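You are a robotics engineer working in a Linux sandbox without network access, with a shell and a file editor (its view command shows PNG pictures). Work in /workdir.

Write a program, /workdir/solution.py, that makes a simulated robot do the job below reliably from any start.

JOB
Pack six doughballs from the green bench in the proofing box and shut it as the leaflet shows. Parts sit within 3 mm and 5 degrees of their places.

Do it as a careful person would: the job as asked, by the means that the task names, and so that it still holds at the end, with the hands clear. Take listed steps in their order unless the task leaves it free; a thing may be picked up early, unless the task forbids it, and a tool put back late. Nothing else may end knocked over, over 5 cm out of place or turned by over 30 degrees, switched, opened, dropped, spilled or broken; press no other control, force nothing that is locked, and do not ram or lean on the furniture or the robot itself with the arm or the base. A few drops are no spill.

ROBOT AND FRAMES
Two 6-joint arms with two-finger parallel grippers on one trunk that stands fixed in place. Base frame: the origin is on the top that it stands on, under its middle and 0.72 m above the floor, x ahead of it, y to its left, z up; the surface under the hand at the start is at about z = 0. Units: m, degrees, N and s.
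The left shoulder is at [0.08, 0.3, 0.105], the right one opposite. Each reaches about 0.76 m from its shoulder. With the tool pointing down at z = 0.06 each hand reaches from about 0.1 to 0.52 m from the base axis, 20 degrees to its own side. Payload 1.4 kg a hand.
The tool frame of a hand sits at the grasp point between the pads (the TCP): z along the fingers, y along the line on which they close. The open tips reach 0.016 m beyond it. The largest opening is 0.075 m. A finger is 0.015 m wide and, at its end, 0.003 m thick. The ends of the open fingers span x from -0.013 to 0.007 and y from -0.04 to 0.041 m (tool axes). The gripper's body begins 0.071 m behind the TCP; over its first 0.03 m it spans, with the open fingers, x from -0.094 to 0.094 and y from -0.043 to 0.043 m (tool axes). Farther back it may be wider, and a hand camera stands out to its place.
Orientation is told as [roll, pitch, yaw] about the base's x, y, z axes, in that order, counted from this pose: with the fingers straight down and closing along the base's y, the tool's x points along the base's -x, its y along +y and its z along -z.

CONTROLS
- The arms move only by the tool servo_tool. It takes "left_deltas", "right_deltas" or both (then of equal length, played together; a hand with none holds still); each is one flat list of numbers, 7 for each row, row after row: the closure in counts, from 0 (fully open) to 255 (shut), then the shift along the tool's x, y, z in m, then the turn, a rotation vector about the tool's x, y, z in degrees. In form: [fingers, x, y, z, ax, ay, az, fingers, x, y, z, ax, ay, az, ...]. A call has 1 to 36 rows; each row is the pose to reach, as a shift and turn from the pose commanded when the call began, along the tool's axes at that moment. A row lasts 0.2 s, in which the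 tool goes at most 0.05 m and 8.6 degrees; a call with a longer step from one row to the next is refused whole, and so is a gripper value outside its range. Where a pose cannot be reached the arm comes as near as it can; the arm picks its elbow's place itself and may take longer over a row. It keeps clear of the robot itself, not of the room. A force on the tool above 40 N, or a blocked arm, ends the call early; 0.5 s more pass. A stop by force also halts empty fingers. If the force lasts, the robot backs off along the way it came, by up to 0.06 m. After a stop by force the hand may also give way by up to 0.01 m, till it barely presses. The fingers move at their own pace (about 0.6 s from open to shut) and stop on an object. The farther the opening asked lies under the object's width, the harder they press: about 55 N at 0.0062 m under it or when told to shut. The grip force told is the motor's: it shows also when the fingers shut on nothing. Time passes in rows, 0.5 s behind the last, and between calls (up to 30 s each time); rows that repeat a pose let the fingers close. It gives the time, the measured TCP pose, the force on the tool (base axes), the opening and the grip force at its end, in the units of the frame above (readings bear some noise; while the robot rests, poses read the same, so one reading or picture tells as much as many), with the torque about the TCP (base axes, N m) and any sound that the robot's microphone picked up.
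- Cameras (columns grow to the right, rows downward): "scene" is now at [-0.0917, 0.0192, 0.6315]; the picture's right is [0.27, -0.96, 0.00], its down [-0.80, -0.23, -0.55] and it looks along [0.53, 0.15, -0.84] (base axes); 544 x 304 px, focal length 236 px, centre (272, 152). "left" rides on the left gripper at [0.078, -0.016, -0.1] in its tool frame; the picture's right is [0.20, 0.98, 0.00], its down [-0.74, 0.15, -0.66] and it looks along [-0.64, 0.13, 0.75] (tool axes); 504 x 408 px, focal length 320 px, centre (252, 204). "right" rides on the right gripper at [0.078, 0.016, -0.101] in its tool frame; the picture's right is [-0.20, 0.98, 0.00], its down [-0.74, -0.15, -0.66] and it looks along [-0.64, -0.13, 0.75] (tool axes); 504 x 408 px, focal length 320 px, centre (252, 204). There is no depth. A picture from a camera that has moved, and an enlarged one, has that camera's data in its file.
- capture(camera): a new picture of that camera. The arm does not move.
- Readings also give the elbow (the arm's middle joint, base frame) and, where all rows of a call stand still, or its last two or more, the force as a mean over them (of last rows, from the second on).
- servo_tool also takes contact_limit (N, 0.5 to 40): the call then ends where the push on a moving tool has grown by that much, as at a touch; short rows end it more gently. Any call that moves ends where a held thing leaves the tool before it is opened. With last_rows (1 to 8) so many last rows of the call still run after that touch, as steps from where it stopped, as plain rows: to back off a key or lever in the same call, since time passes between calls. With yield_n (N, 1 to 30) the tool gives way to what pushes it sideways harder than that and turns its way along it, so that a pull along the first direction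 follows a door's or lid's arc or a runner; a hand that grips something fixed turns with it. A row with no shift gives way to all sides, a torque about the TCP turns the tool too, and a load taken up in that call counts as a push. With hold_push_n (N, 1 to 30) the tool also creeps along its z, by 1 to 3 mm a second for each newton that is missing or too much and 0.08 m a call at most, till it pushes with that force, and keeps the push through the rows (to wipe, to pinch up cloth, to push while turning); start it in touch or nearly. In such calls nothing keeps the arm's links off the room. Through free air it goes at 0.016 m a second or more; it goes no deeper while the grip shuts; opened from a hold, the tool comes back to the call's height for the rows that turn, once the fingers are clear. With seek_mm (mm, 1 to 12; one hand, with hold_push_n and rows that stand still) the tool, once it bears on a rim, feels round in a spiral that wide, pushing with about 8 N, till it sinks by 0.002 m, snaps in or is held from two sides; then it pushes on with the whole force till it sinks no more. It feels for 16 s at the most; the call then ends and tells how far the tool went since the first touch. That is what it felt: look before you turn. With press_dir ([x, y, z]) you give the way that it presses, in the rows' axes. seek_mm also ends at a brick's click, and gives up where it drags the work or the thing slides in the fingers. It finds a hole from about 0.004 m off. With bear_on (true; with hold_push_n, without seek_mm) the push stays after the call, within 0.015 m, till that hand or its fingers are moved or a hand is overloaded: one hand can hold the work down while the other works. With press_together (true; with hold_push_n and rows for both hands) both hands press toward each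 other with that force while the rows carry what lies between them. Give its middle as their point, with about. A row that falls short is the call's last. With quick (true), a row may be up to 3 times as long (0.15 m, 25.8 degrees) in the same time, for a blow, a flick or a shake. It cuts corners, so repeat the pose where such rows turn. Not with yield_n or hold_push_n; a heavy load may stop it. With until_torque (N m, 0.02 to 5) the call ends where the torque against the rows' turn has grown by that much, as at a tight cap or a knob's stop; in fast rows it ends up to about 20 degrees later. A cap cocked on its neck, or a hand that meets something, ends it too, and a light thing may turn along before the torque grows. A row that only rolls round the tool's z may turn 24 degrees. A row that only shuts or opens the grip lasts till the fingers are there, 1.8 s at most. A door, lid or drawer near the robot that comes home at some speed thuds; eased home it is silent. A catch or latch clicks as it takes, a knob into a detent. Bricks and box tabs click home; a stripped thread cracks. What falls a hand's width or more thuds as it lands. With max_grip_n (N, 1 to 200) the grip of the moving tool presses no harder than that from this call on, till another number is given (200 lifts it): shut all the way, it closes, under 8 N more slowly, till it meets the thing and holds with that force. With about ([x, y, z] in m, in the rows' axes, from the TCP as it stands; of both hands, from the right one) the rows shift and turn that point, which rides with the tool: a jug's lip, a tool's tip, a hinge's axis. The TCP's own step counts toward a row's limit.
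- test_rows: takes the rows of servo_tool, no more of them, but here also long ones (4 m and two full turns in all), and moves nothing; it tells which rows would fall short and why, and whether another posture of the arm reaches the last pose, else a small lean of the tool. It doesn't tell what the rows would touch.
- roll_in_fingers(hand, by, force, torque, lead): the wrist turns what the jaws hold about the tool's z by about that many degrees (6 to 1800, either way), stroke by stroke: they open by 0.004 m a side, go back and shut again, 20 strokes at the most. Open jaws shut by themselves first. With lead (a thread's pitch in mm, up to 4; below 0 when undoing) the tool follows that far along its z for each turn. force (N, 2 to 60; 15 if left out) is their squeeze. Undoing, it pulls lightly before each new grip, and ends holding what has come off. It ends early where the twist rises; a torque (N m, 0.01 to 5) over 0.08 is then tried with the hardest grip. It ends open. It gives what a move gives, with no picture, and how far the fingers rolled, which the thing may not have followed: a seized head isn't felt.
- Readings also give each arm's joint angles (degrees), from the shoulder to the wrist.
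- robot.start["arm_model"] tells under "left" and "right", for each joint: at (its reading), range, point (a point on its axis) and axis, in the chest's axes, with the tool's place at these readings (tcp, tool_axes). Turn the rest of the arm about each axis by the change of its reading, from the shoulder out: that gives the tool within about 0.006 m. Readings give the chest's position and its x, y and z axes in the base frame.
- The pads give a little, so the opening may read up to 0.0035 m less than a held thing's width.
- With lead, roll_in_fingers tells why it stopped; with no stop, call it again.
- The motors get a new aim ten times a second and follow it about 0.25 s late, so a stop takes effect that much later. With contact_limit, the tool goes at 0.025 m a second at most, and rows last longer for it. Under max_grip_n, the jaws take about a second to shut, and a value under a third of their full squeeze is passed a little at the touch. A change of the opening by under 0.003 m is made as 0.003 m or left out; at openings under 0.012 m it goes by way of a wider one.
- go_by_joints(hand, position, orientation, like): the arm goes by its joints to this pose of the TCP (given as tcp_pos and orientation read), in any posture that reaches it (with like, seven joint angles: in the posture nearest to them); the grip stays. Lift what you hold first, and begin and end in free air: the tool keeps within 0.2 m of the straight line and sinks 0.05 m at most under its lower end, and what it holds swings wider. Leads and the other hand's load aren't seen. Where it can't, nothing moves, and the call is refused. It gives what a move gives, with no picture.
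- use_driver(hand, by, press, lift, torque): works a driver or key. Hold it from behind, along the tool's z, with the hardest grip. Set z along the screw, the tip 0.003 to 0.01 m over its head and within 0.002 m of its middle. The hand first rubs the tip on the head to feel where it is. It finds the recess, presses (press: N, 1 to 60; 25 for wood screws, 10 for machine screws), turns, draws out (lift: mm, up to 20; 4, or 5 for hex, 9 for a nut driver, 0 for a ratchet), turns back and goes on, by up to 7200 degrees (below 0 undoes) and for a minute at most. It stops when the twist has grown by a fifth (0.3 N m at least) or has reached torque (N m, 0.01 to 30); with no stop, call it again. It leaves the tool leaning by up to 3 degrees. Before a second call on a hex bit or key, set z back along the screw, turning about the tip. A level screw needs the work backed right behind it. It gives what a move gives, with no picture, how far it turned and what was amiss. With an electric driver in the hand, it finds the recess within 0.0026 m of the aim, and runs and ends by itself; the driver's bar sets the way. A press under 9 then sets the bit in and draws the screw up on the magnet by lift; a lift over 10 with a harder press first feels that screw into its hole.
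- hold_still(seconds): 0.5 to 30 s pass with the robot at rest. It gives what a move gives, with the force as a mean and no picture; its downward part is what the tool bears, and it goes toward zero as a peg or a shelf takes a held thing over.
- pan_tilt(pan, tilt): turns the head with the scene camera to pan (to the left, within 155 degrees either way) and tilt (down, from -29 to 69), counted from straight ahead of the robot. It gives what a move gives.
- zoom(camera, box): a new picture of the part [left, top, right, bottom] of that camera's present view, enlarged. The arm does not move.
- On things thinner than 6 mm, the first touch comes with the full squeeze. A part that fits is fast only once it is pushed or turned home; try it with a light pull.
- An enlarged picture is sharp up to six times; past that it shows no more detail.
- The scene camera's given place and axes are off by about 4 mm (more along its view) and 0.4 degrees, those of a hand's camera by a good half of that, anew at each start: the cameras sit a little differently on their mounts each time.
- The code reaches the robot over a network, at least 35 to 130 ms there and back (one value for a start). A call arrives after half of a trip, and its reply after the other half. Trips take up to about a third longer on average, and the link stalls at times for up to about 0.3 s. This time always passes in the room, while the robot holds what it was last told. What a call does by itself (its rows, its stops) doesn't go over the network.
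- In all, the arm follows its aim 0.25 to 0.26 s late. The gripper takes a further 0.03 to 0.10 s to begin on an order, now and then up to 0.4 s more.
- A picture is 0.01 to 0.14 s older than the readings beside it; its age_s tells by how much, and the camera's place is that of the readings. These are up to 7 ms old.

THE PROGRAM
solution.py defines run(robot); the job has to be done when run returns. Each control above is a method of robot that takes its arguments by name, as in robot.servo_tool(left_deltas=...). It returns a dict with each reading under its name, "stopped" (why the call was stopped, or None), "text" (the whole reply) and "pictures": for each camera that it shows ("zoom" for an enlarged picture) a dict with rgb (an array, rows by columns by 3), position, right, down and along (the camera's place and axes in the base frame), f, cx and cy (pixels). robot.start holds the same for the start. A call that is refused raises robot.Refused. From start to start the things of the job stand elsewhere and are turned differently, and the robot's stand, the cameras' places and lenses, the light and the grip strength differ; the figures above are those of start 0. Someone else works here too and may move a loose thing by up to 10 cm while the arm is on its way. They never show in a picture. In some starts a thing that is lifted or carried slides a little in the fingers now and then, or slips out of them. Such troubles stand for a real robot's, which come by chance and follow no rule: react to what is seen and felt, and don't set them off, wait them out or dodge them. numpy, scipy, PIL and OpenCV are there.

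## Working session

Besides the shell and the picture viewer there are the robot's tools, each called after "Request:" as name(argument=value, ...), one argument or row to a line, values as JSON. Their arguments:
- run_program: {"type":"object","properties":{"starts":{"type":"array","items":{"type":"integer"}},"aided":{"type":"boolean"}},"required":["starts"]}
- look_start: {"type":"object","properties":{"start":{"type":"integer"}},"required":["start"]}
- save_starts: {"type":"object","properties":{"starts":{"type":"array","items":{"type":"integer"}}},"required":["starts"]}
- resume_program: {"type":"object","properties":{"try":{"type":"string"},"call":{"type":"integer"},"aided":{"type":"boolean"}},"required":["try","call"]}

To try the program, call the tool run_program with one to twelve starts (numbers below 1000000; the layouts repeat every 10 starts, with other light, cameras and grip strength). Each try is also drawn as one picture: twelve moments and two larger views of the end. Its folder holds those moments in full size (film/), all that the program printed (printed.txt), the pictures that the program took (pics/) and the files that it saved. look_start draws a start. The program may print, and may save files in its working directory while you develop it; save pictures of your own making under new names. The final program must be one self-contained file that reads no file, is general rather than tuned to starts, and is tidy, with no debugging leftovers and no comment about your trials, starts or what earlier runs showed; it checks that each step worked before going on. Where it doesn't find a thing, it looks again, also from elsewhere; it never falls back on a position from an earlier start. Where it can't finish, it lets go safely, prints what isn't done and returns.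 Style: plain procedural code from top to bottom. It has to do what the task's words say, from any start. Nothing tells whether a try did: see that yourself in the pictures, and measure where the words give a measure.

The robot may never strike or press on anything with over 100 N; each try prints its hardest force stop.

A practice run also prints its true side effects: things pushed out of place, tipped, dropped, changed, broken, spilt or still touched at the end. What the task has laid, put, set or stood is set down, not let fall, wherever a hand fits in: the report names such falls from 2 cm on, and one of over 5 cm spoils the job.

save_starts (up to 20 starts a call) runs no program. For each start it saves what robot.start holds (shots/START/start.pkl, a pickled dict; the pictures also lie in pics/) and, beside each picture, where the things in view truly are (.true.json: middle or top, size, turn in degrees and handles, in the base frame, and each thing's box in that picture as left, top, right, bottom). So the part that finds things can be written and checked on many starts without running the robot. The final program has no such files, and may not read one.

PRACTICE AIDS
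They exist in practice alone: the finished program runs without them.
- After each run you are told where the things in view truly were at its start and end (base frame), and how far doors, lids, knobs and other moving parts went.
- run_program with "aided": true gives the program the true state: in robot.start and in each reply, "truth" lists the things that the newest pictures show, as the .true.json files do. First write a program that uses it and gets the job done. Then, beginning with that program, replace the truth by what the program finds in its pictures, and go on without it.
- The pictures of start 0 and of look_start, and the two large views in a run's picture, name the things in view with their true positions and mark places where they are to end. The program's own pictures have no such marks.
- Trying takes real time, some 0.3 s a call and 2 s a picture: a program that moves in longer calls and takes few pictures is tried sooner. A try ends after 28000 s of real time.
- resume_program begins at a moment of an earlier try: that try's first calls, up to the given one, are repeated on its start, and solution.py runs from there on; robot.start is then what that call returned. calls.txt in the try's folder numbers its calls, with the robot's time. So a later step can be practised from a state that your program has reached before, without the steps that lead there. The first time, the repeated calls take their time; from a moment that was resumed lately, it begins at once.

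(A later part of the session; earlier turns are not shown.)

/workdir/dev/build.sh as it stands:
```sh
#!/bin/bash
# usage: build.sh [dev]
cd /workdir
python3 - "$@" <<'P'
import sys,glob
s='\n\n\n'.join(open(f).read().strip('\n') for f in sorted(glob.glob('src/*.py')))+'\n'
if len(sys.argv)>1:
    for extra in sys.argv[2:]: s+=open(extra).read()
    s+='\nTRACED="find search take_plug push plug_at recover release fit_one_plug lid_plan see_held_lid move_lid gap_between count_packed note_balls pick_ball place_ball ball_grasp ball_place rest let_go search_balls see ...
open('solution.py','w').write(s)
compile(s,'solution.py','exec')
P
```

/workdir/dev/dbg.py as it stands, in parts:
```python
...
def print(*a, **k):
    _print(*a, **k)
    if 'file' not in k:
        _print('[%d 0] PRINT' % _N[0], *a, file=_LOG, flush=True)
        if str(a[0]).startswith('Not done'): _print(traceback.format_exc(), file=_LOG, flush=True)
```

Request:
run_program(
  starts=[3010,3021,3032,3043,3054,3065,3076,3087],
)

```text
start 3010: the program ran to its end; ended at 377 s after 289 calls; force stops 0; side effects: none; picture: runs/046_start3010/film.png
truly, at the start (base frame, m): doughball middle [0.209, 0.512, 0.028]; proofing box top [0.41, 0.16, 0.004], turned -93.0 degrees; doughball middle [0.307, 0.624, 0.028]; doughball middle [0.307, 0.398, 0.028]; doughball middle [0.209, 0.624, 0.028]; doughball middle [0.209, 0.399, 0.028]; proofing box middle [0.41, 0.16, 0.045], turned -93.0 degrees; proofing box lid middle [0.355, -0.183, 0.019], turned -87.0 degrees; vent bung middle [0.129, 0.093, 0.029], turned 161.0 degrees; locking peg middle [0.173, 0.215, 0.027], turned 161.0 degrees; locking peg middle [0.151, 0.154, 0.027], turned 161.0 degrees; red towel middle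 [0.299, -0.548, 0.022], its own corners [[0.256, -0.653, 0.026], [0.387, -0.613, 0.003], [0.309, -0.586, 0.06], [0.2, -0.44, 0.003]], 19% lying open; proofing leaflet middle [0.564, 0.54, 0.133], turned -90.0 degrees; peg block middle [0.151, 0.154, 0.013], turned 161.0 degrees
truly, at the end (base frame, m): doughball middle [0.462, 0.078, 0.032]; proofing box middle [0.41, 0.16, 0.045], turned -93.0 degrees; proofing box lid middle [0.41, 0.16, 0.101], turned -93.0 degrees; vent bung middle [0.406, 0.075, 0.102], turned -156.0 degrees; locking peg middle [0.277, 0.166, 0.095], turned 125.0 degrees; locking peg middle [0.543, 0.154, 0.095], turned 172.0 degrees; red towel middle [0.299, -0.548, 0.022], its own corners [[0.256, -0.653, 0.026], [0.387, -0.613, 0.003], [0.309, -0.586, 0.06], [0.2, -0.44, 0.003]], 19% lying open; peg block middle [0.155, 0.155, 0.013], turned 160.0 degrees; proofing leaflet middle [0.564, 0.54, 0.133], turned -90.0 degrees; fire grate middle [0.243, 0.852, 0.018], turned 0.0 degrees
Done: six doughballs are in the box; lid, pegs and bung are home.

start 3021: the program ran to its end; ended at 330 s after 262 calls; force stops 0; side effects: none; picture: runs/046_start3021/film.png
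truly, at the start (base frame, m): proofing box top [0.4, 0.17, 0.004], turned -90.0 degrees; doughball middle [0.307, 0.51, 0.027]; doughball middle [0.209, 0.512, 0.028]; doughball middle [0.307, 0.624, 0.028]; doughball middle [0.307, 0.398, 0.028]; doughball middle [0.209, 0.624, 0.028]; proofing box middle [0.4, 0.17, 0.045], turned -90.0 degrees; proofing box lid middle [0.405, -0.155, 0.019], turned -88.0 degrees; vent bung middle [0.161, 0.056, 0.029], turned 178.0 degrees; locking peg middle [0.165, 0.186, 0.027], turned 178.0 degrees; locking peg middle [0.163, 0.121, 0.027], turned 178.0 degrees; proofing leaflet middle [0.564, 0.54, 0.133], turned -90.0 degrees; red towel middle [0.299, -0.548, 0.022], its own corners [[0.256, -0.653, 0.026], [0.387, -0.613, 0.003], [0.309, -0.586, 0.06], [0.2, -0.44, 0.003]], 19% lying open; peg block middle [0.163, 0.121, 0.013], turned 178.0 degrees; filler stopper middle [0.475, -0.535, -0.158], turned 180.0 degrees; basil pot middle [0.575, -0.54, -0.122], turned -90.0 degrees
truly, at the end (base frame, m): doughball middle [0.461, 0.097, 0.032]; proofing box middle [0.4, 0.17, 0.045], turned -90.0 degrees; proofing box lid middle [0.4, 0.169, 0.101], turned -90.0 degrees; vent bung middle [0.4, 0.084, 0.102], turned -148.0 degrees; locking peg middle [0.267, 0.17, 0.095], turned 162.0 degrees; locking peg middle [0.533, 0.17, 0.095], turned -147.0 degrees; red towel middle [0.299, -0.548, 0.022], its own corners [[0.256, -0.653, 0.026], [0.387, -0.613, 0.003], [0.309, -0.586, 0.06], [0.2, -0.44, 0.003]], 19% lying open; peg block middle [0.163, 0.12, 0.013], turned 177.0 degrees; proofing leaflet middle [0.564, 0.54, 0.133], turned -90.0 degrees; fire grate middle [0.243, 0.852, 0.018], turned 0.0 degrees
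Done: six doughballs are in the box; lid, pegs and bung are home.

start 3032: the program ran to its end; ended at 354 s after 291 calls; force stops 0; side effects: none; picture: runs/046_start3032/film.png
truly, at the start (base frame, m): doughball middle [0.209, 0.512, 0.028]; proofing box top [0.387, 0.156, 0.004], turned -90.0 degrees; doughball middle [0.307, 0.624, 0.028]; doughball middle [0.307, 0.398, 0.028]; doughball middle [0.209, 0.624, 0.028]; proofing box middle [0.387, 0.156, 0.045], turned -90.0 degrees; proofing box lid middle [0.377, -0.205, 0.019], turned -77.0 degrees; vent bung middle [0.167, 0.099, 0.029], turned -174.0 degrees; locking peg middle [0.153, 0.228, 0.027], turned -174.0 degrees; locking peg middle [0.16, 0.163, 0.027], turned -174.0 degrees; proofing leaflet middle [0.522, 0.538, 0.133], turned -91.0 degrees; red towel middle [0.299, -0.548, 0.022], its own corners [[0.256, -0.653, 0.026], [0.387, -0.613, 0.003], [0.309, -0.586, 0.06], [0.2, -0.44, 0.003]], 19% lying open; peg block middle [0.16, 0.163, 0.013], turned -174.0 degrees
truly, at the end (base frame, m): doughball middle [0.436, 0.071, 0.032]; proofing box middle [0.382, 0.152, 0.045], turned -91.0 degrees; proofing box lid middle [0.382, 0.151, 0.101], turned -91.0 degrees; vent bung middle [0.381, 0.066, 0.102], turned -148.0 degrees; locking peg middle [0.249, 0.153, 0.095], turned 136.0 degrees; locking peg middle [0.515, 0.15, 0.095], turned -169.0 degrees; red towel middle [0.299, -0.548, 0.022], its own corners [[0.256, -0.653, 0.026], [0.387, -0.613, 0.003], [0.309, -0.586, 0.06], [0.2, -0.44, 0.003]], 19% lying open; peg block middle [0.164, 0.165, 0.013], turned -173.0 degrees; proofing leaflet middle [0.522, 0.538, 0.133], turned -91.0 degrees; fire grate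 middle [0.243, 0.852, 0.018], turned 0.0 degrees
Done: six doughballs are in the box; lid, pegs and bung are home.

start 3043: the program ran to its end; ended at 382 s after 313 calls; force stops 0; side effects: none; picture: runs/046_start3043/film.png
truly, at the start (base frame, m): doughball middle [0.209, 0.512, 0.028]; proofing box top [0.404, 0.157, 0.004], turned -91.0 degrees; doughball middle [0.209, 0.624, 0.028]; doughball middle [0.307, 0.624, 0.028]; doughball middle [0.307, 0.398, 0.028]; proofing box middle [0.404, 0.157, 0.045], turned -91.0 degrees; proofing box lid middle [0.375, -0.169, 0.019], turned -91.0 degrees; vent bung middle [0.146, 0.035, 0.029], turned 170.0 degrees; locking peg middle [0.169, 0.163, 0.027], turned 170.0 degrees; locking peg middle [0.158, 0.099, 0.027], turned 170.0 degrees; proofing leaflet middle [0.56, 0.536, 0.133], turned -89.0 degrees; red towel middle [0.299, -0.548, 0.022], its own corners [[0.256, -0.653, 0.026], [0.387, -0.613, 0.003], [0.309, -0.586, 0.06], [0.2, -0.44, 0.003]], 19% lying open; peg block middle [0.158, 0.099, 0.013], turned 170.0 degrees
truly, at the end (base frame, m): doughball middle [0.456, 0.078, 0.032]; proofing box middle [0.404, 0.157, 0.045], turned -91.0 degrees; proofing box lid middle [0.404, 0.156, 0.101], turned -91.0 degrees; vent bung middle [0.401, 0.071, 0.102], turned -160.0 degrees; locking peg middle [0.271, 0.16, 0.095], turned 163.0 degrees; locking peg middle [0.537, 0.153, 0.095], turned -150.0 degrees; red towel middle [0.299, -0.548, 0.022], its own corners [[0.256, -0.653, 0.026], [0.387, -0.613, 0.003], [0.309, -0.586, 0.06], [0.2, -0.44, 0.003]], 19% lying open; proofing leaflet middle [0.56, 0.536, 0.133], turned -89.0 degrees; peg block middle [0.161,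 0.099, 0.013], turned 169.0 degrees; fire grate middle [0.243, 0.852, 0.018], turned 0.0 degrees
trying again, as the right hand was stopped: stopped in row 6 (right hand): the held thing left the tool; the commanded pose is now the measured one
Done: six doughballs are in the box; lid, pegs and bung are home.

start 3054: the program ran to its end; ended at 351 s after 281 calls; force stops 0; side effects: none; picture: runs/046_start3054/film.png
truly, at the start (base frame, m): doughball middle [0.307, 0.398, 0.028]; proofing box top [0.397, 0.151, 0.004], turned -90.0 degrees; doughball middle [0.307, 0.624, 0.028]; doughball middle [0.209, 0.399, 0.028]; doughball middle [0.209, 0.512, 0.028]; doughball middle [0.209, 0.624, 0.028]; proofing box middle [0.397, 0.151, 0.045], turned -90.0 degrees; proofing box lid middle [0.336, -0.215, 0.019], turned -79.0 degrees; vent bung middle [0.175, 0.061, 0.029], turned -160.0 degrees; locking peg middle [0.132, 0.184, 0.027], turned -160.0 degrees; locking peg middle [0.154, 0.123, 0.027], turned -160.0 degrees; proofing leaflet middle [0.532, 0.54, 0.133], turned -91.0 degrees; red towel middle [0.299, -0.548, 0.022], its own corners [[0.256, -0.653, 0.026], [0.387, -0.613, 0.003], [0.309, -0.586, 0.06], [0.2, -0.44, 0.003]], 19% lying open; peg block middle [0.154, 0.123, 0.013], turned -160.0 degrees; filler stopper middle [0.475, -0.535, -0.158], turned 180.0 degrees; basil pot middle [0.575, -0.54, -0.122], turned -90.0 degrees
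truly, at the end (base frame, m): doughball middle [0.452, 0.07, 0.032]; proofing box middle [0.397, 0.151, 0.045], turned -90.0 degrees; proofing box lid middle [0.397, 0.151, 0.101], turned -90.0 degrees; vent bung middle [0.397, 0.066, 0.102], turned -132.0 degrees; locking peg middle [0.264, 0.151, 0.095], turned 152.0 degrees; locking peg middle [0.53, 0.151, 0.095], turned -135.0 degrees; red towel middle [0.299, -0.548, 0.022], its own corners [[0.256, -0.653, 0.026], [0.387, -0.613, 0.003], [0.309, -0.586, 0.06], [0.2, -0.44, 0.003]], 19% lying open; proofing leaflet middle [0.532, 0.54, 0.133], turned -91.0 degrees; peg block middle [0.154, 0.122, 0.013], turned -160.0 degrees; fire grate middle [0.243, 0.852, 0.018], turned 0.0 degrees
Done: six doughballs are in the box; lid, pegs and bung are home.

start 3065: the program ran to its end; ended at 339 s after 264 calls; force stops 0; side effects: none; picture: runs/046_start3065/film.png
truly, at the start (base frame, m): doughball middle [0.307, 0.624, 0.028]; proofing box top [0.4, 0.17, 0.004], turned -90.0 degrees; doughball middle [0.209, 0.512, 0.028]; doughball middle [0.209, 0.399, 0.028]; doughball middle [0.209, 0.624, 0.028]; doughball middle [0.307, 0.398, 0.028]; proofing box middle [0.4, 0.17, 0.045], turned -90.0 degrees; proofing box lid middle [0.387, -0.216, 0.019], turned -69.0 degrees; vent bung middle [0.158, 0.064, 0.029], turned 166.0 degrees; locking peg middle [0.189, 0.19, 0.027], turned 166.0 degrees; locking peg middle [0.173, 0.127, 0.027], turned 166.0 degrees; red towel middle [0.299, -0.548, 0.022], its own corners [[0.256, -0.653, 0.026], [0.387, -0.613, 0.003], [0.309, -0.586, 0.06], [0.2, -0.44, 0.003]], 19% lying open; proofing leaflet middle [0.564, 0.54, 0.133], turned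 -90.0 degrees; peg block middle [0.173, 0.127, 0.013], turned 166.0 degrees; filler stopper middle [0.475, -0.535, -0.158], turned 180.0 degrees; basil pot middle [0.575, -0.54, -0.122], turned -90.0 degrees
truly, at the end (base frame, m): doughball middle [0.455, 0.097, 0.032]; proofing box middle [0.4, 0.17, 0.045], turned -90.0 degrees; proofing box lid middle [0.4, 0.169, 0.101], turned -90.0 degrees; vent bung middle [0.4, 0.084, 0.102], turned -158.0 degrees; locking peg middle [0.267, 0.17, 0.095], turned 155.0 degrees; locking peg middle [0.533, 0.17, 0.095], turned -164.0 degrees; red towel middle [0.299, -0.548, 0.022], its own corners [[0.256, -0.653, 0.026], [0.387, -0.613, 0.003], [0.309, -0.586, 0.06], [0.2, -0.44, 0.003]], 19% lying open; peg block middle [0.178, 0.129, 0.013], turned 166.0 degrees; proofing leaflet middle [0.564, 0.54, 0.133], turned -90.0 degrees; fire grate middle [0.243, 0.852, 0.018], turned 0.0 degrees
Done: six doughballs are in the box; lid, pegs and bung are home.

start 3076: the program ran to its end; ended at 359 s after 262 calls; force stops 0; side effects: none; picture: runs/046_start3076/film.png
truly, at the start (base frame, m): proofing box top [0.395, 0.167, 0.004], turned -91.0 degrees; doughball middle [0.307, 0.624, 0.028]; doughball middle [0.209, 0.399, 0.028]; doughball middle [0.209, 0.624, 0.028]; doughball middle [0.307, 0.398, 0.028]; doughball middle [0.209, 0.512, 0.028]; proofing box middle [0.395, 0.167, 0.045], turned -91.0 degrees; proofing box lid middle [0.342, -0.166, 0.019], turned -88.0 degrees; vent bung middle [0.14, 0.088, 0.029], turned 161.0 degrees; locking peg middle [0.182, 0.21, 0.027], turned 161.0 degrees; locking peg middle [0.161, 0.149, 0.027], turned 161.0 degrees; red towel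 middle [0.299, -0.548, 0.022], its own corners [[0.256, -0.653, 0.026], [0.387, -0.613, 0.003], [0.309, -0.586, 0.06], [0.2, -0.44, 0.003]], 19% lying open; peg block middle [0.161, 0.149, 0.013], turned 161.0 degrees; proofing leaflet middle [0.574, 0.543, 0.133], turned -90.0 degrees; filler stopper middle [0.475, -0.535, -0.158], turned 180.0 degrees; basil pot middle [0.575, -0.54, -0.122], turned -90.0 degrees
truly, at the end (base frame, m): doughball middle [0.45, 0.088, 0.032]; proofing box middle [0.395, 0.167, 0.045], turned -91.0 degrees; proofing box lid middle [0.395, 0.167, 0.101], turned -91.0 degrees; vent bung middle [0.393, 0.082, 0.102], turned -162.0 degrees; locking peg middle [0.262, 0.17, 0.095], turned 132.0 degrees; locking peg middle [0.528, 0.165, 0.095], turned 179.0 degrees; red towel middle [0.299, -0.548, 0.022], its own corners [[0.256, -0.653, 0.026], [0.387, -0.613, 0.003], [0.309, -0.586, 0.06], [0.2, -0.44, 0.003]], 19% lying open; peg block middle [0.166, 0.149, 0.013], turned 160.0 degrees; proofing leaflet middle [0.574, 0.543, 0.133], turned -90.0 degrees; fire grate middle [0.243, 0.852, 0.018], turned 0.0 degrees
Done: six doughballs are in the box; lid, pegs and bung are home.

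start 3087: the program ran to its end; ended at 348 s after 264 calls; force stops 0; side effects: none; picture: runs/046_start3087/film.png
truly, at the start (base frame, m): doughball middle [0.307, 0.51, 0.027]; proofing box top [0.428, 0.163, 0.004], turned -91.0 degrees; doughball middle [0.209, 0.512, 0.028]; doughball middle [0.307, 0.624, 0.028]; doughball middle [0.307, 0.398, 0.028]; doughball middle [0.209, 0.624, 0.028]; proofing box middle [0.428, 0.163, 0.045], turned -91.0 degrees; proofing box lid middle [0.348, -0.217, 0.019], turned -95.0 degrees; vent bung middle [0.163, 0.093, 0.029], turned 150.0 degrees; locking peg middle [0.229, 0.206, 0.027], turned 150.0 degrees; locking peg middle [0.196, 0.149, 0.027], turned 150.0 degrees; peg block middle [0.196, 0.149, 0.013], turned 150.0 degrees; proofing leaflet middle [0.564, 0.54, 0.133], turned -90.0 degrees; red towel middle [0.299, -0.548, 0.022], its own corners [[0.256, -0.653, 0.026], [0.387, -0.613, 0.003], [0.309, -0.586, 0.06], [0.2, -0.44, 0.003]], 19% lying open; filler stopper middle [0.475, -0.535, -0.158], turned 180.0 degrees; basil pot middle [0.575, -0.54, -0.122], turned -90.0 degrees
truly, at the end (base frame, m): doughball middle [0.48, 0.087, 0.032]; proofing box middle [0.428, 0.163, 0.045], turned -91.0 degrees; proofing box lid middle [0.428, 0.163, 0.101], turned -91.0 degrees; vent bung middle [0.426, 0.078, 0.102], turned -178.0 degrees; locking peg middle [0.561, 0.16, 0.095], turned 145.0 degrees; locking peg middle [0.295, 0.165, 0.095], turned 158.0 degrees; red towel middle [0.299, -0.548, 0.022], its own corners [[0.256, -0.653, 0.026], [0.387, -0.613, 0.003], [0.309, -0.586, 0.06], [0.2, -0.44, 0.003]], 19% lying open; peg block middle [0.197, 0.15, 0.013], turned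 149.0 degrees; proofing leaflet middle [0.564, 0.54, 0.133], turned -90.0 degrees; fire grate middle [0.243, 0.852, 0.018], turned 0.0 degrees
Done: six doughballs are in the box; lid, pegs and bung are home.
```

```bash
cd /workdir && cp solution.py dev/good_v2.py && dev/build.sh dev
```

```text
(no output)
```

Request:
run_program(
  starts=[3032],
)

```text
start 3032: the program ran to its end; ended at 337 s after 271 calls; force stops 0; side effects: none; picture: runs/047_start3032/film.png
truly, at the start (base frame, m): doughball middle [0.209, 0.512, 0.028]; proofing box top [0.387, 0.156, 0.004], turned -90.0 degrees; doughball middle [0.307, 0.624, 0.028]; doughball middle [0.307, 0.398, 0.028]; doughball middle [0.209, 0.624, 0.028]; proofing box middle [0.387, 0.156, 0.045], turned -90.0 degrees; proofing box lid middle [0.377, -0.205, 0.019], turned -77.0 degrees; vent bung middle [0.167, 0.099, 0.029], turned -174.0 degrees; locking peg middle [0.153, 0.228, 0.027], turned -174.0 degrees; locking peg middle [0.16, 0.163, 0.027], turned -174.0 degrees; proofing leaflet middle [0.522, 0.538, 0.133], turned -91.0 degrees; red towel middle [0.299, -0.548, 0.022], its own corners [[0.256, -0.653, 0.026], [0.387, -0.613, 0.003], [0.309, -0.586, 0.06], [0.2, -0.44, 0.003]], 19% lying open; peg block middle [0.16, 0.163, 0.013], turned -174.0 degrees
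truly, at the end (base frame, m): doughball middle [0.443, 0.076, 0.032]; proofing box middle [0.387, 0.156, 0.045], turned -90.0 degrees; proofing box lid middle [0.387, 0.156, 0.101], turned -90.0 degrees; vent bung middle [0.387, 0.071, 0.102], turned -147.0 degrees; locking peg middle [0.254, 0.156, 0.095], turned 147.0 degrees; locking peg middle [0.52, 0.157, 0.095], turned -167.0 degrees; red towel middle [0.299, -0.548, 0.022], its own corners [[0.256, -0.653, 0.026], [0.387, -0.613, 0.003], [0.309, -0.586, 0.06], [0.2, -0.44, 0.003]], 19% lying open; peg block middle [0.159, 0.163, 0.013], turned -174.0 degrees; proofing leaflet middle [0.522, 0.538, 0.133], turned -91.0 degrees; fire grate middle [0.243, 0.852, 0.018], turned 0.0 degrees
Done: six doughballs are in the box; lid, pegs and bung are home.
```

```bash
cd /workdir && cp dev/good_v2.py solution.py; R=$(ls -d runs/047*); grep -E "scene.* box" $R/log.txt | sed -E 's/ n [0-9]+ share/ /; s/ step.*//; s/fit scene f[0-9]+ box_edges//' | awk '{k=$3" "$4; print}' | cut -c1-70 | awk 'NR%2==1' | head -40; grep -E "> (pick_ball|move_lid|fit_one_plug|slide_box|make_room|recover|search_balls)" $R/log.txt | cut -c1-70
```

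```text
[4 1.1]     (0.3827 0.1507 0.0026 yaw 0.2 tilt 0.2)  0.76
[8 4.4]     (0.3842 0.1542 -0.0002 yaw 0.3 tilt 0.0)  0.92
[22 26.4]     (0.3852 0.1544 0.0000 yaw 0.3 tilt 0.0)  0.94
[38 54.0]     (0.3855 0.1542 0.0001 yaw 0.3 tilt 0.0)  0.93
[55 83.0]     (0.3856 0.1540 0.0000 yaw 0.3 tilt 0.0)  0.95
[71 109.9]     (0.3854 0.1538 0.0000 yaw 0.3 tilt 0.0)  0.91
[93 146.5]     (0.3853 0.1538 0.0000 yaw 0.3 tilt 0.0)  0.91
[111 176.9]     (0.3851 0.1537 -0.0001 yaw 0.3 tilt 0.0)  0.93
[122 187.8]     (0.3851 0.1538 -0.0001 yaw 0.3 tilt 0.0)  0.95
[139 204.9]     (0.3861 0.1557 0.0003 yaw 0.5 tilt 0.1)  0.83
[163 227.8]     (0.3865 0.1559 0.0001 yaw 0.5 tilt 0.0)  0.88
[175 238.6]     (0.3870 0.1554 -0.0003 yaw 0.4 tilt 0.0)  1.00
[12 7.4] > pick_ball (0.3028 0.3945 0.0301 yaw 80.9 tilt 0.4)
[29 37.1] > pick_ball (0.2054 0.3920 0.0295 yaw 81.1 tilt 0.0)
[45 64.2] > pick_ball (0.3012 0.5037 0.0314 yaw 74.8 tilt 0.4)
[62 92.8] > pick_ball (0.2063 0.5046 0.0308 yaw 84.9 tilt 0.6)
[78 120.1] > pick_ball (0.3044 0.6237 0.0294 yaw 61.3 tilt 0.5)
[100 156.1] > pick_ball (0.2091 0.6188 0.0344 yaw 104.3 tilt 0.3)
[122 187.8] > move_lid right (-0.0180 0.0000 0.0205 yaw 180.0 tilt 142
[149 216.2] > move_lid left (0.0000 0.0000 0.0205 yaw 180.0 tilt 170.0
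[175 238.6] > fit_one_plug peg [0.133 0.    0.   ]
[208 274.5] > fit_one_plug peg [-0.133  0.     0.   ]
[242 303.8] > fit_one_plug bung [ 0.    -0.085  0.004]
```

```bash
cd /workdir && head -c 600 runs/046_start3032/calls.txt; echo; python3 - <<'P'
import re
for R in ('046_start3032','043_start2002','047_start3032'):
    L=open(f'runs/{R}/calls.txt').read().strip().split('\n')
    s=''
    for l in L:
        c='?'
        if 'servo' in l: c='R' if 'right' in l else 'L'
        if 'hold_push' in l: c='P'
        if 'max_grip' in l: c='G'
        if 'capture' in l: c='c' if 'scene' in l else 'h'
        if 'zoom' in l: c='z' if 'scene' in l else 'k'
        if 'test_rows' in l: c='t'
        s+=c
    print(R,len(L)); print(s)
P
```

```text
1 1.1 s pan_tilt
2 1.2 s capture
3 1.3 s capture
4 1.5 s capture
5 1.8 s zoom
6 1.9 s capture
7 4.4 s servo_tool
8 4.5 s zoom
9 4.6 s capture
10 7.5 s servo_tool
11 7.5 s zoom
12 7.7 s capture
13 8.0 s zoom
14 11.1 s servo_tool
15 11.2 s zoom
16 11.3 s capture
17 12.2 s servo_tool
18 12.3 s zoom
19 12.4 s capture
20 13.7 s servo_tool
21 14.8 s servo_tool
22 15.6 s servo_tool
23 17.0 s servo_tool
24 20.0 s servo_tool
25 21.1 s servo_tool
26 21.9 s servo_tool
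27 23.1 s servo_tool
28 24.4 s servo_tool
29 25.6 s servo_tool
30 28.5 s servo_tool
31 28.6 s zoom
32 28.7 s capture
33 32.0 s servo_tool

046_start3032 291
?hhhkhLkhLkhkLkhLkhLLLLLLLLLLLkhLhLLLLLhkLLLLLkhLhLLLLLLLhkLLLLLkhLhLLLLLLhkLLLLLkhLhLLLLLLLhkLLLLLkhLhLhLLLLLLLhkLLLLLkhLhLLLLLLLhkLLLLLkhLhkkLkhLkhLLLLLLLkkLkkLkLLkLLLkkLkhLkhLLLLLLLkkLkkLkLkLLLkkLkkhkkkttLkLLkLLLLkLkLLkLLkLLLLkkLkkhkktttttttttLkLkLLLLkLkLkLLLLkkLkkhkttLkLkLLLLkLkLkLLLLkk
043_start2002 295
?hhhkhLkhLkhkLkhLkhLLLLLLLLLLLkhLhLLLLLhkLLLLLkhLhLLLLLLhkLLLLLkhLhLLLLLhkLLLLLkhLhLLLLLLLLLLhkLLLLLkhLhLhLLLLLLhkLLLLLkhLhLLLLLLhkLLLLLkhLhkkLkhLkhLLLLLkkLkkLkLLkLLLkkLkhLkhLLLLLkkLkkLkLkLLLkkLkkhkkkttLkLLLkLLLLkLLkLLkLLkLLkLkLLLLkkLkkhkkttttttttLkLkLLLLkLkLkLLLLkkLkkhkttLkLLkLLLLkLkLkLkLLLLkk
047_start3032 271
?hhhkhLkhLkhLhLLLLLLhkLLLLLkhLhLLLLLhkLLLLLkhLhLLLLLLhkLLLLLkhLhLLLLLhkLLLLLkhLhLhLLLLLLLLLhkLLLLLkhLhLLLLLLLhkLLLLLkhLhkkLkhLkhLLLLLLkkLkkLkLLkLLLkkLkhLkhLLLLLLkkLkkLkLkLLLkkLkkhkkkttLkLkLLLLLLLkLLkLLkLLLLkkLkkhkkttttttttLkLLkLLLLkLkLkLLLLkkLkkhkttLkLLLkLLLLLkLkLkLLLLkk
```

```bash
cd /workdir && ls runs/046_start3032/pics | grep png | head -16 | tr '\n' ' '; python3 - <<'P'
import cv2,numpy as np,glob
rows=[]
for R in ('046_start3032','043_start2002'):
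    fs=[glob.glob(f'runs/{R}/pics/{n:03d}_*.png') for n in (4,8,11,13,31)]
    rows.append(np.hstack([cv2.resize(cv2.imread(f[0]),(326,182)) for f in fs if f]))
cv2.imwrite('pics/a.png',np.vstack(rows))
P
```

```text
000_left.png 000_right.png 000_scene.png 002_left.png 003_right.png 004_scene.png 005_zoom.png 006_left.png 008_zoom.png 009_left.png 012_zoom.png 013_scene.png 014_zoom.png 016_zoom.png 017_left.png 019_zoom.png 
```

View /workdir/pics/a.png

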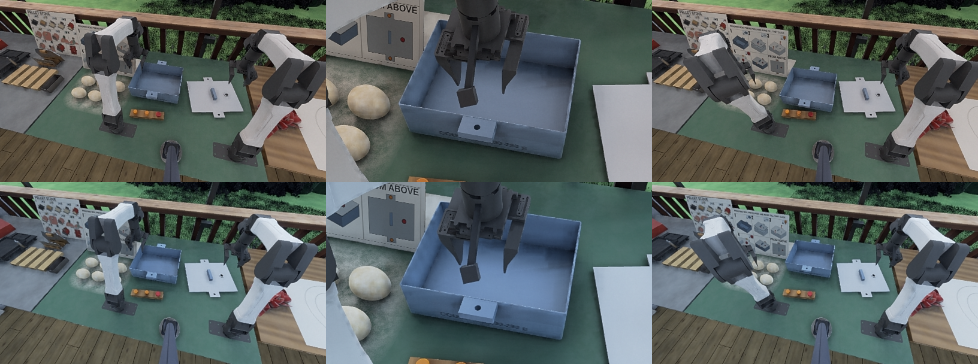

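```bash
cd /workdir && dev/build.sh && cmp solution.py dev/good_v2.py
```

```text
(no output)
```

Request:
run_program(
  starts=[3098,3109,4200,4311,4422,4533,4644,4755],
)

```text
start 3098: the program ran to its end; ended at 392 s after 284 calls; force stops 0; side effects: none; picture: runs/048_start3098/film.png
truly, at the start (base frame, m): doughball middle [0.209, 0.399, 0.028]; proofing box top [0.404, 0.164, 0.004], turned -88.0 degrees; doughball middle [0.209, 0.512, 0.028]; doughball middle [0.307, 0.398, 0.028]; doughball middle [0.209, 0.624, 0.028]; doughball middle [0.307, 0.624, 0.028]; proofing box middle [0.404, 0.164, 0.045], turned -88.0 degrees; proofing box lid middle [0.312, -0.168, 0.019], turned -88.0 degrees; vent bung middle [0.197, 0.051, 0.029], turned -166.0 degrees; locking peg middle [0.165, 0.177, 0.027], turned -166.0 degrees; locking peg middle [0.181, 0.114, 0.027], turned -166.0 degrees; red towel middle [0.299, -0.548, 0.022], its own corners [[0.256, -0.653, 0.026], [0.387, -0.613, 0.003], [0.309, -0.586, 0.06], [0.2, -0.44, 0.003]], 19% lying open; proofing leaflet middle [0.564, 0.54, 0.133], turned -90.0 degrees; peg block middle [0.181, 0.114, 0.013], turned -166.0 degrees; filler stopper middle [0.475, -0.535, -0.158], turned 180.0 degrees; basil pot middle [0.575, -0.54, -0.122], turned -90.0 degrees
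truly, at the end (base frame, m): doughball middle [0.462, 0.093, 0.032]; proofing box middle [0.405, 0.164, 0.045], turned -88.0 degrees; proofing box lid middle [0.405, 0.164, 0.101], turned -88.0 degrees; vent bung middle [0.407, 0.079, 0.102], turned -137.0 degrees; locking peg middle [0.272, 0.159, 0.095], turned -180.0 degrees; locking peg middle [0.538, 0.168, 0.095], turned -122.0 degrees; red towel middle [0.299, -0.548, 0.022], its own corners [[0.256, -0.653, 0.026], [0.387, -0.613, 0.003], [0.309, -0.586, 0.06], [0.2, -0.44, 0.003]], 19% lying open; peg block middle [0.181, 0.113, 0.013], turned -166.0 degrees; proofing leaflet middle [0.564, 0.54, 0.133], turned -90.0 degrees; fire grate middle [0.243, 0.852, 0.018], turned 0.0 degrees
Done: six doughballs are in the box; lid, pegs and bung are home.

start 3109: the program ran to its end; ended at 359 s after 278 calls; force stops 0; side effects: none; picture: runs/048_start3109/film.png
truly, at the start (base frame, m): proofing box top [0.415, 0.159, 0.004], turned -87.0 degrees; doughball middle [0.307, 0.624, 0.028]; doughball middle [0.209, 0.399, 0.028]; doughball middle [0.307, 0.398, 0.028]; doughball middle [0.209, 0.624, 0.028]; doughball middle [0.209, 0.512, 0.028]; proofing box middle [0.415, 0.159, 0.045], turned -87.0 degrees; proofing box lid middle [0.425, -0.214, 0.019], turned -78.0 degrees; vent bung middle [0.182, 0.123, 0.029], turned 171.0 degrees; locking peg middle [0.202, 0.252, 0.027], turned 171.0 degrees; locking peg middle [0.192, 0.187, 0.027], turned 171.0 degrees; peg block middle [0.192, 0.187, 0.013], turned 171.0 degrees; red towel middle [0.299, -0.548, 0.022], its own corners [[0.256, -0.653, 0.026], [0.387, -0.613, 0.003], [0.309, -0.586, 0.06], [0.2, -0.44, 0.003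]], 19% lying open; proofing leaflet middle [0.564, 0.54, 0.133], turned -90.0 degrees; filler stopper middle [0.475, -0.535, -0.158], turned 180.0 degrees; basil pot middle [0.575, -0.54, -0.122], turned -90.0 degrees
truly, at the end (base frame, m): proofing box middle [0.415, 0.159, 0.045], turned -87.0 degrees; proofing box lid middle [0.416, 0.16, 0.101], turned -87.0 degrees; vent bung middle [0.42, 0.075, 0.102], turned -166.0 degrees; locking peg middle [0.282, 0.152, 0.095], turned 117.0 degrees; locking peg middle [0.548, 0.166, 0.095], turned 166.0 degrees; red towel middle [0.299, -0.548, 0.022], its own corners [[0.256, -0.653, 0.026], [0.387, -0.613, 0.003], [0.309, -0.586, 0.06], [0.2, -0.44, 0.003]], 19% lying open; peg block middle [0.19, 0.19, 0.013], turned 172.0 degrees; proofing leaflet middle [0.564, 0.54, 0.133], turned -90.0 degrees; fire grate middle [0.243, 0.852, 0.018], turned 0.0 degrees
Done: six doughballs are in the box; lid, pegs and bung are home.

start 4200: the program ran to its end; ended at 329 s after 269 calls; force stops 0; side effects: none; picture: runs/048_start4200/film.png
truly, at the start (base frame, m): doughball middle [0.209, 0.512, 0.028]; proofing box top [0.41, 0.16, 0.004], turned -93.0 degrees; doughball middle [0.307, 0.624, 0.028]; doughball middle [0.307, 0.398, 0.028]; doughball middle [0.209, 0.624, 0.028]; doughball middle [0.209, 0.399, 0.028]; proofing box middle [0.41, 0.16, 0.045], turned -93.0 degrees; proofing box lid middle [0.355, -0.183, 0.019], turned -87.0 degrees; vent bung middle [0.129, 0.093, 0.029], turned 161.0 degrees; locking peg middle [0.173, 0.215, 0.027], turned 161.0 degrees; locking peg middle [0.151, 0.154, 0.027], turned 161.0 degrees; red towel middle [0.299, -0.548, 0.022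], its own corners [[0.256, -0.653, 0.026], [0.387, -0.613, 0.003], [0.309, -0.586, 0.06], [0.2, -0.44, 0.003]], 19% lying open; proofing leaflet middle [0.564, 0.54, 0.133], turned -90.0 degrees; peg block middle [0.151, 0.154, 0.013], turned 161.0 degrees
truly, at the end (base frame, m): doughball middle [0.462, 0.079, 0.032]; proofing box middle [0.41, 0.16, 0.045], turned -93.0 degrees; proofing box lid middle [0.41, 0.16, 0.101], turned -92.0 degrees; vent bung middle [0.406, 0.075, 0.102], turned -159.0 degrees; locking peg middle [0.277, 0.167, 0.095], turned 126.0 degrees; locking peg middle [0.543, 0.154, 0.095], turned 173.0 degrees; red towel middle [0.299, -0.548, 0.022], its own corners [[0.256, -0.653, 0.026], [0.387, -0.613, 0.003], [0.309, -0.586, 0.06], [0.2, -0.44, 0.003]], 19% lying open; peg block middle [0.152, 0.155, 0.013], turned 161.0 degrees; proofing leaflet middle [0.564, 0.54, 0.133], turned -90.0 degrees; fire grate middle [0.243, 0.852, 0.018], turned 0.0 degrees
Done: six doughballs are in the box; lid, pegs and bung are home.

start 4311: the program ran to its end; ended at 330 s after 266 calls; force stops 0; side effects: none; picture: runs/048_start4311/film.png
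truly, at the start (base frame, m): proofing box top [0.4, 0.17, 0.004], turned -90.0 degrees; doughball middle [0.307, 0.51, 0.027]; doughball middle [0.209, 0.512, 0.028]; doughball middle [0.307, 0.624, 0.028]; doughball middle [0.307, 0.398, 0.028]; doughball middle [0.209, 0.624, 0.028]; proofing box middle [0.4, 0.17, 0.045], turned -90.0 degrees; proofing box lid middle [0.405, -0.155, 0.019], turned -88.0 degrees; vent bung middle [0.161, 0.056, 0.029], turned 178.0 degrees; locking peg middle [0.165, 0.186, 0.027], turned 178.0 degrees; locking peg middle [0.163, 0.121, 0.027], turned 178.0 degrees; proofing leaflet middle [0.564, 0.54, 0.133], turned -90.0 degrees; red towel middle [0.299, -0.548, 0.022], its own corners [[0.256, -0.653, 0.026], [0.387, -0.613, 0.003], [0.309, -0.586, 0.06], [0.2, -0.44, 0.003]], 19% lying open; peg block middle [0.163, 0.121, 0.013], turned 178.0 degrees; filler stopper middle [0.475, -0.535, -0.158], turned 180.0 degrees; basil pot middle [0.575, -0.54, -0.122], turned -90.0 degrees
truly, at the end (base frame, m): doughball middle [0.458, 0.096, 0.032]; proofing box middle [0.4, 0.17, 0.045], turned -90.0 degrees; proofing box lid middle [0.4, 0.17, 0.101], turned -90.0 degrees; vent bung middle [0.4, 0.085, 0.102], turned -147.0 degrees; locking peg middle [0.267, 0.17, 0.095], turned 163.0 degrees; locking peg middle [0.533, 0.17, 0.095], turned -148.0 degrees; red towel middle [0.299, -0.548, 0.022], its own corners [[0.256, -0.653, 0.026], [0.387, -0.613, 0.003], [0.309, -0.586, 0.06], [0.2, -0.44, 0.003]], 19% lying open; peg block middle [0.162, 0.12, 0.013], turned 177.0 degrees; proofing leaflet middle [0.564, 0.54, 0.133], turned -90.0 degrees; fire grate middle [0.243, 0.852, 0.018], turned 0.0 degrees
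Done: six doughballs are in the box; lid, pegs and bung are home.

start 4422: the program ran to its end; ended at 388 s after 290 calls; force stops 0; side effects: none; picture: runs/048_start4422/film.png
truly, at the start (base frame, m): doughball middle [0.209, 0.512, 0.028]; proofing box top [0.387, 0.156, 0.004], turned -90.0 degrees; doughball middle [0.307, 0.624, 0.028]; doughball middle [0.307, 0.398, 0.028]; doughball middle [0.209, 0.399, 0.028]; doughball middle [0.209, 0.624, 0.028]; proofing box middle [0.387, 0.156, 0.045], turned -90.0 degrees; proofing box lid middle [0.377, -0.205, 0.019], turned -77.0 degrees; vent bung middle [0.167, 0.099, 0.029], turned -174.0 degrees; locking peg middle [0.153, 0.228, 0.027], turned -174.0 degrees; locking peg middle [0.16, 0.163, 0.027], turned -174.0 degrees; proofing leaflet middle [0.522, 0.538, 0.133], turned -91.0 degrees; red towel middle [0.299, -0.548, 0.022], its own corners [[0.256, -0.653, 0.026], [0.387, -0.613, 0.003], [0.309, -0.586, 0.06], [0.2, -0.44, 0.003]], 19% lying open; peg block middle [0.16, 0.163, 0.013], turned -174.0 degrees
truly, at the end (base frame, m): doughball middle [0.441, 0.083, 0.032]; proofing box middle [0.387, 0.156, 0.045], turned -90.0 degrees; proofing box lid middle [0.387, 0.156, 0.101], turned -90.0 degrees; vent bung middle [0.388, 0.071, 0.102], turned -148.0 degrees; locking peg middle [0.254, 0.156, 0.095], turned 147.0 degrees; locking peg middle [0.52, 0.157, 0.095], turned -171.0 degrees; red towel middle [0.299, -0.548, 0.022], its own corners [[0.256, -0.653, 0.026], [0.387, -0.613, 0.003], [0.309, -0.586, 0.06], [0.2, -0.44, 0.003]], 19% lying open; peg block middle [0.161, 0.163, 0.013], turned -175.0 degrees; proofing leaflet middle [0.522, 0.538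, 0.133], turned -91.0 degrees; fire grate middle [0.243, 0.852, 0.018], turned 0.0 degrees
trying again, as a doughball is not where it was
trying again, as a doughball is not where it was
trying again, as a doughball is not where it was
Done: six doughballs are in the box; lid, pegs and bung are home.

start 4533: the program ran to its end; ended at 425 s after 346 calls; force stops 0; side effects: none; picture: runs/048_start4533/film.png
truly, at the start (base frame, m): doughball middle [0.209, 0.512, 0.028]; proofing box top [0.404, 0.157, 0.004], turned -91.0 degrees; doughball middle [0.209, 0.624, 0.028]; doughball middle [0.307, 0.624, 0.028]; doughball middle [0.307, 0.51, 0.027]; doughball middle [0.307, 0.398, 0.028]; proofing box middle [0.404, 0.157, 0.045], turned -91.0 degrees; proofing box lid middle [0.375, -0.169, 0.019], turned -91.0 degrees; vent bung middle [0.146, 0.035, 0.029], turned 170.0 degrees; locking peg middle [0.169, 0.163, 0.027], turned 170.0 degrees; locking peg middle [0.158, 0.099, 0.027], turned 170.0 degrees; proofing leaflet middle [0.56, 0.536, 0.133], turned -89.0 degrees; red towel middle [0.299, -0.548, 0.022], its own corners [[0.256, -0.653, 0.026], [0.387, -0.613, 0.003], [0.309, -0.586, 0.06], [0.2, -0.44, 0.003]], 19% lying open; peg block middle [0.158, 0.099, 0.013], turned 170.0 degrees
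truly, at the end (base frame, m): doughball middle [0.457, 0.077, 0.032]; proofing box middle [0.404, 0.157, 0.045], turned -91.0 degrees; proofing box lid middle [0.405, 0.157, 0.101], turned -91.0 degrees; vent bung middle [0.402, 0.072, 0.102], turned -151.0 degrees; locking peg middle [0.271, 0.16, 0.095], turned 164.0 degrees; locking peg middle [0.537, 0.153, 0.095], turned -148.0 degrees; red towel middle [0.299, -0.548, 0.022], its own corners [[0.256, -0.653, 0.026], [0.387, -0.613, 0.003], [0.309, -0.586, 0.06], [0.2, -0.44, 0.003]], 19% lying open; proofing leaflet middle [0.56, 0.536, 0.133], turned -89.0 degrees; peg block middle [0.155, 0.103, 0.013], turned 176.0 degrees; fire grate middle [0.243, 0.852, 0.018], turned 0.0 degrees
trying again, as a doughball is not where it was
trying again, as a doughball is not where it was
trying again, as a doughball is not where it was
trying again, as a doughball is not where it was
trying again, as a doughball is not where it was
trying again, as the right hand was stopped: stopped in row 7 (right hand): the held thing left the tool; the commanded pose is now the measured one
trying again, as the right hand was stopped: stopped in row 8 (right hand): the held thing left the tool; the commanded pose is now the measured one
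Done: six doughballs are in the box; lid, pegs and bung are home.

start 4644: the program ran to its end; ended at 371 s after 300 calls; force stops 0; side effects: none; picture: runs/048_start4644/film.png
truly, at the start (base frame, m): doughball middle [0.307, 0.398, 0.028]; proofing box top [0.397, 0.151, 0.004], turned -90.0 degrees; doughball middle [0.307, 0.624, 0.028]; doughball middle [0.209, 0.399, 0.028]; doughball middle [0.209, 0.512, 0.028]; doughball middle [0.209, 0.624, 0.028]; proofing box middle [0.397, 0.151, 0.045], turned -90.0 degrees; proofing box lid middle [0.336, -0.215, 0.019], turned -79.0 degrees; vent bung middle [0.175, 0.061, 0.029], turned -160.0 degrees; locking peg middle [0.132, 0.184, 0.027], turned -160.0 degrees; locking peg middle [0.154, 0.123, 0.027], turned -160.0 degrees; proofing leaflet middle [0.532, 0.54, 0.133], turned -91.0 degrees; red towel middle [0.299, -0.548, 0.022], its own corners [[0.256, -0.653, 0.026], [0.387, -0.613, 0.003], [0.309, -0.586, 0.06], [0.2, -0.44, 0.003]], 19% lying open; peg block middle [0.154, 0.123, 0.013], turned -160.0 degrees
truly, at the end (base frame, m): doughball middle [0.453, 0.072, 0.032]; proofing box middle [0.397, 0.151, 0.045], turned -90.0 degrees; proofing box lid middle [0.397, 0.151, 0.101], turned -90.0 degrees; vent bung middle [0.398, 0.066, 0.102], turned -131.0 degrees; locking peg middle [0.264, 0.151, 0.095], turned -85.0 degrees; locking peg middle [0.53, 0.151, 0.095], turned -136.0 degrees; red towel middle [0.299, -0.548, 0.022], its own corners [[0.256, -0.653, 0.026], [0.387, -0.613, 0.003], [0.309, -0.586, 0.06], [0.2, -0.44, 0.003]], 19% lying open; proofing leaflet middle [0.532, 0.54, 0.133], turned -91.0 degrees; peg block middle [0.155, 0.122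, 0.013], turned -160.0 degrees; fire grate middle [0.243, 0.852, 0.018], turned 0.0 degrees
trying again, as a doughball is not where it was
trying again, as a doughball is not where it was
trying again, as a doughball is not where it was
Done: six doughballs are in the box; lid, pegs and bung are home.

start 4755: the program ran to its end; ended at 343 s after 286 calls; force stops 0; side effects: none; picture: runs/048_start4755/film.png
truly, at the start (base frame, m): doughball middle [0.307, 0.624, 0.028]; proofing box top [0.4, 0.17, 0.004], turned -90.0 degrees; doughball middle [0.209, 0.512, 0.028]; doughball middle [0.209, 0.399, 0.028]; doughball middle [0.209, 0.624, 0.028]; doughball middle [0.307, 0.398, 0.028]; proofing box middle [0.4, 0.17, 0.045], turned -90.0 degrees; proofing box lid middle [0.387, -0.216, 0.019], turned -69.0 degrees; vent bung middle [0.158, 0.064, 0.029], turned 166.0 degrees; locking peg middle [0.189, 0.19, 0.027], turned 166.0 degrees; locking peg middle [0.173, 0.127, 0.027], turned 166.0 degrees; red towel middle [0.299, -0.548, 0.022], its own corners [[0.256, -0.653, 0.026], [0.387, -0.613, 0.003], [0.309, -0.586, 0.06], [0.2, -0.44, 0.003]], 19% lying open; proofing leaflet middle [0.564, 0.54, 0.133], turned -90.0 degrees; peg block middle [0.173, 0.127, 0.013], turned 166.0 degrees; filler stopper middle [0.475, -0.535, -0.158], turned 180.0 degrees; basil pot middle [0.575, -0.54, -0.122], turned -90.0 degrees
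truly, at the end (base frame, m): doughball middle [0.454, 0.09, 0.032]; proofing box middle [0.4, 0.17, 0.045], turned -90.0 degrees; proofing box lid middle [0.4, 0.17, 0.101], turned -90.0 degrees; vent bung middle [0.4, 0.085, 0.102], turned -158.0 degrees; locking peg middle [0.267, 0.17, 0.095], turned 142.0 degrees; locking peg middle [0.533, 0.17, 0.095], turned -165.0 degrees; red towel middle [0.299, -0.548, 0.022], its own corners [[0.256, -0.653, 0.026], [0.387, -0.613, 0.003], [0.309, -0.586, 0.06], [0.2, -0.44, 0.003]], 19% lying open; peg block middle [0.177, 0.13, 0.013], turned 166.0 degrees; proofing leaflet middle [0.564, 0.54, 0.133], turned -90.0 degrees; fire grate middle [0.243, 0.852, 0.018], turned 0.0 degrees
Done: six doughballs are in the box; lid, pegs and bung are home.
```

```bash
cd /workdir && dev/build.sh dev dev/x4.py; cat dev/x4.py
```

```text
def fit_lid(): pass
def fit_pegs(): pass
def fit_bung(): pass
```

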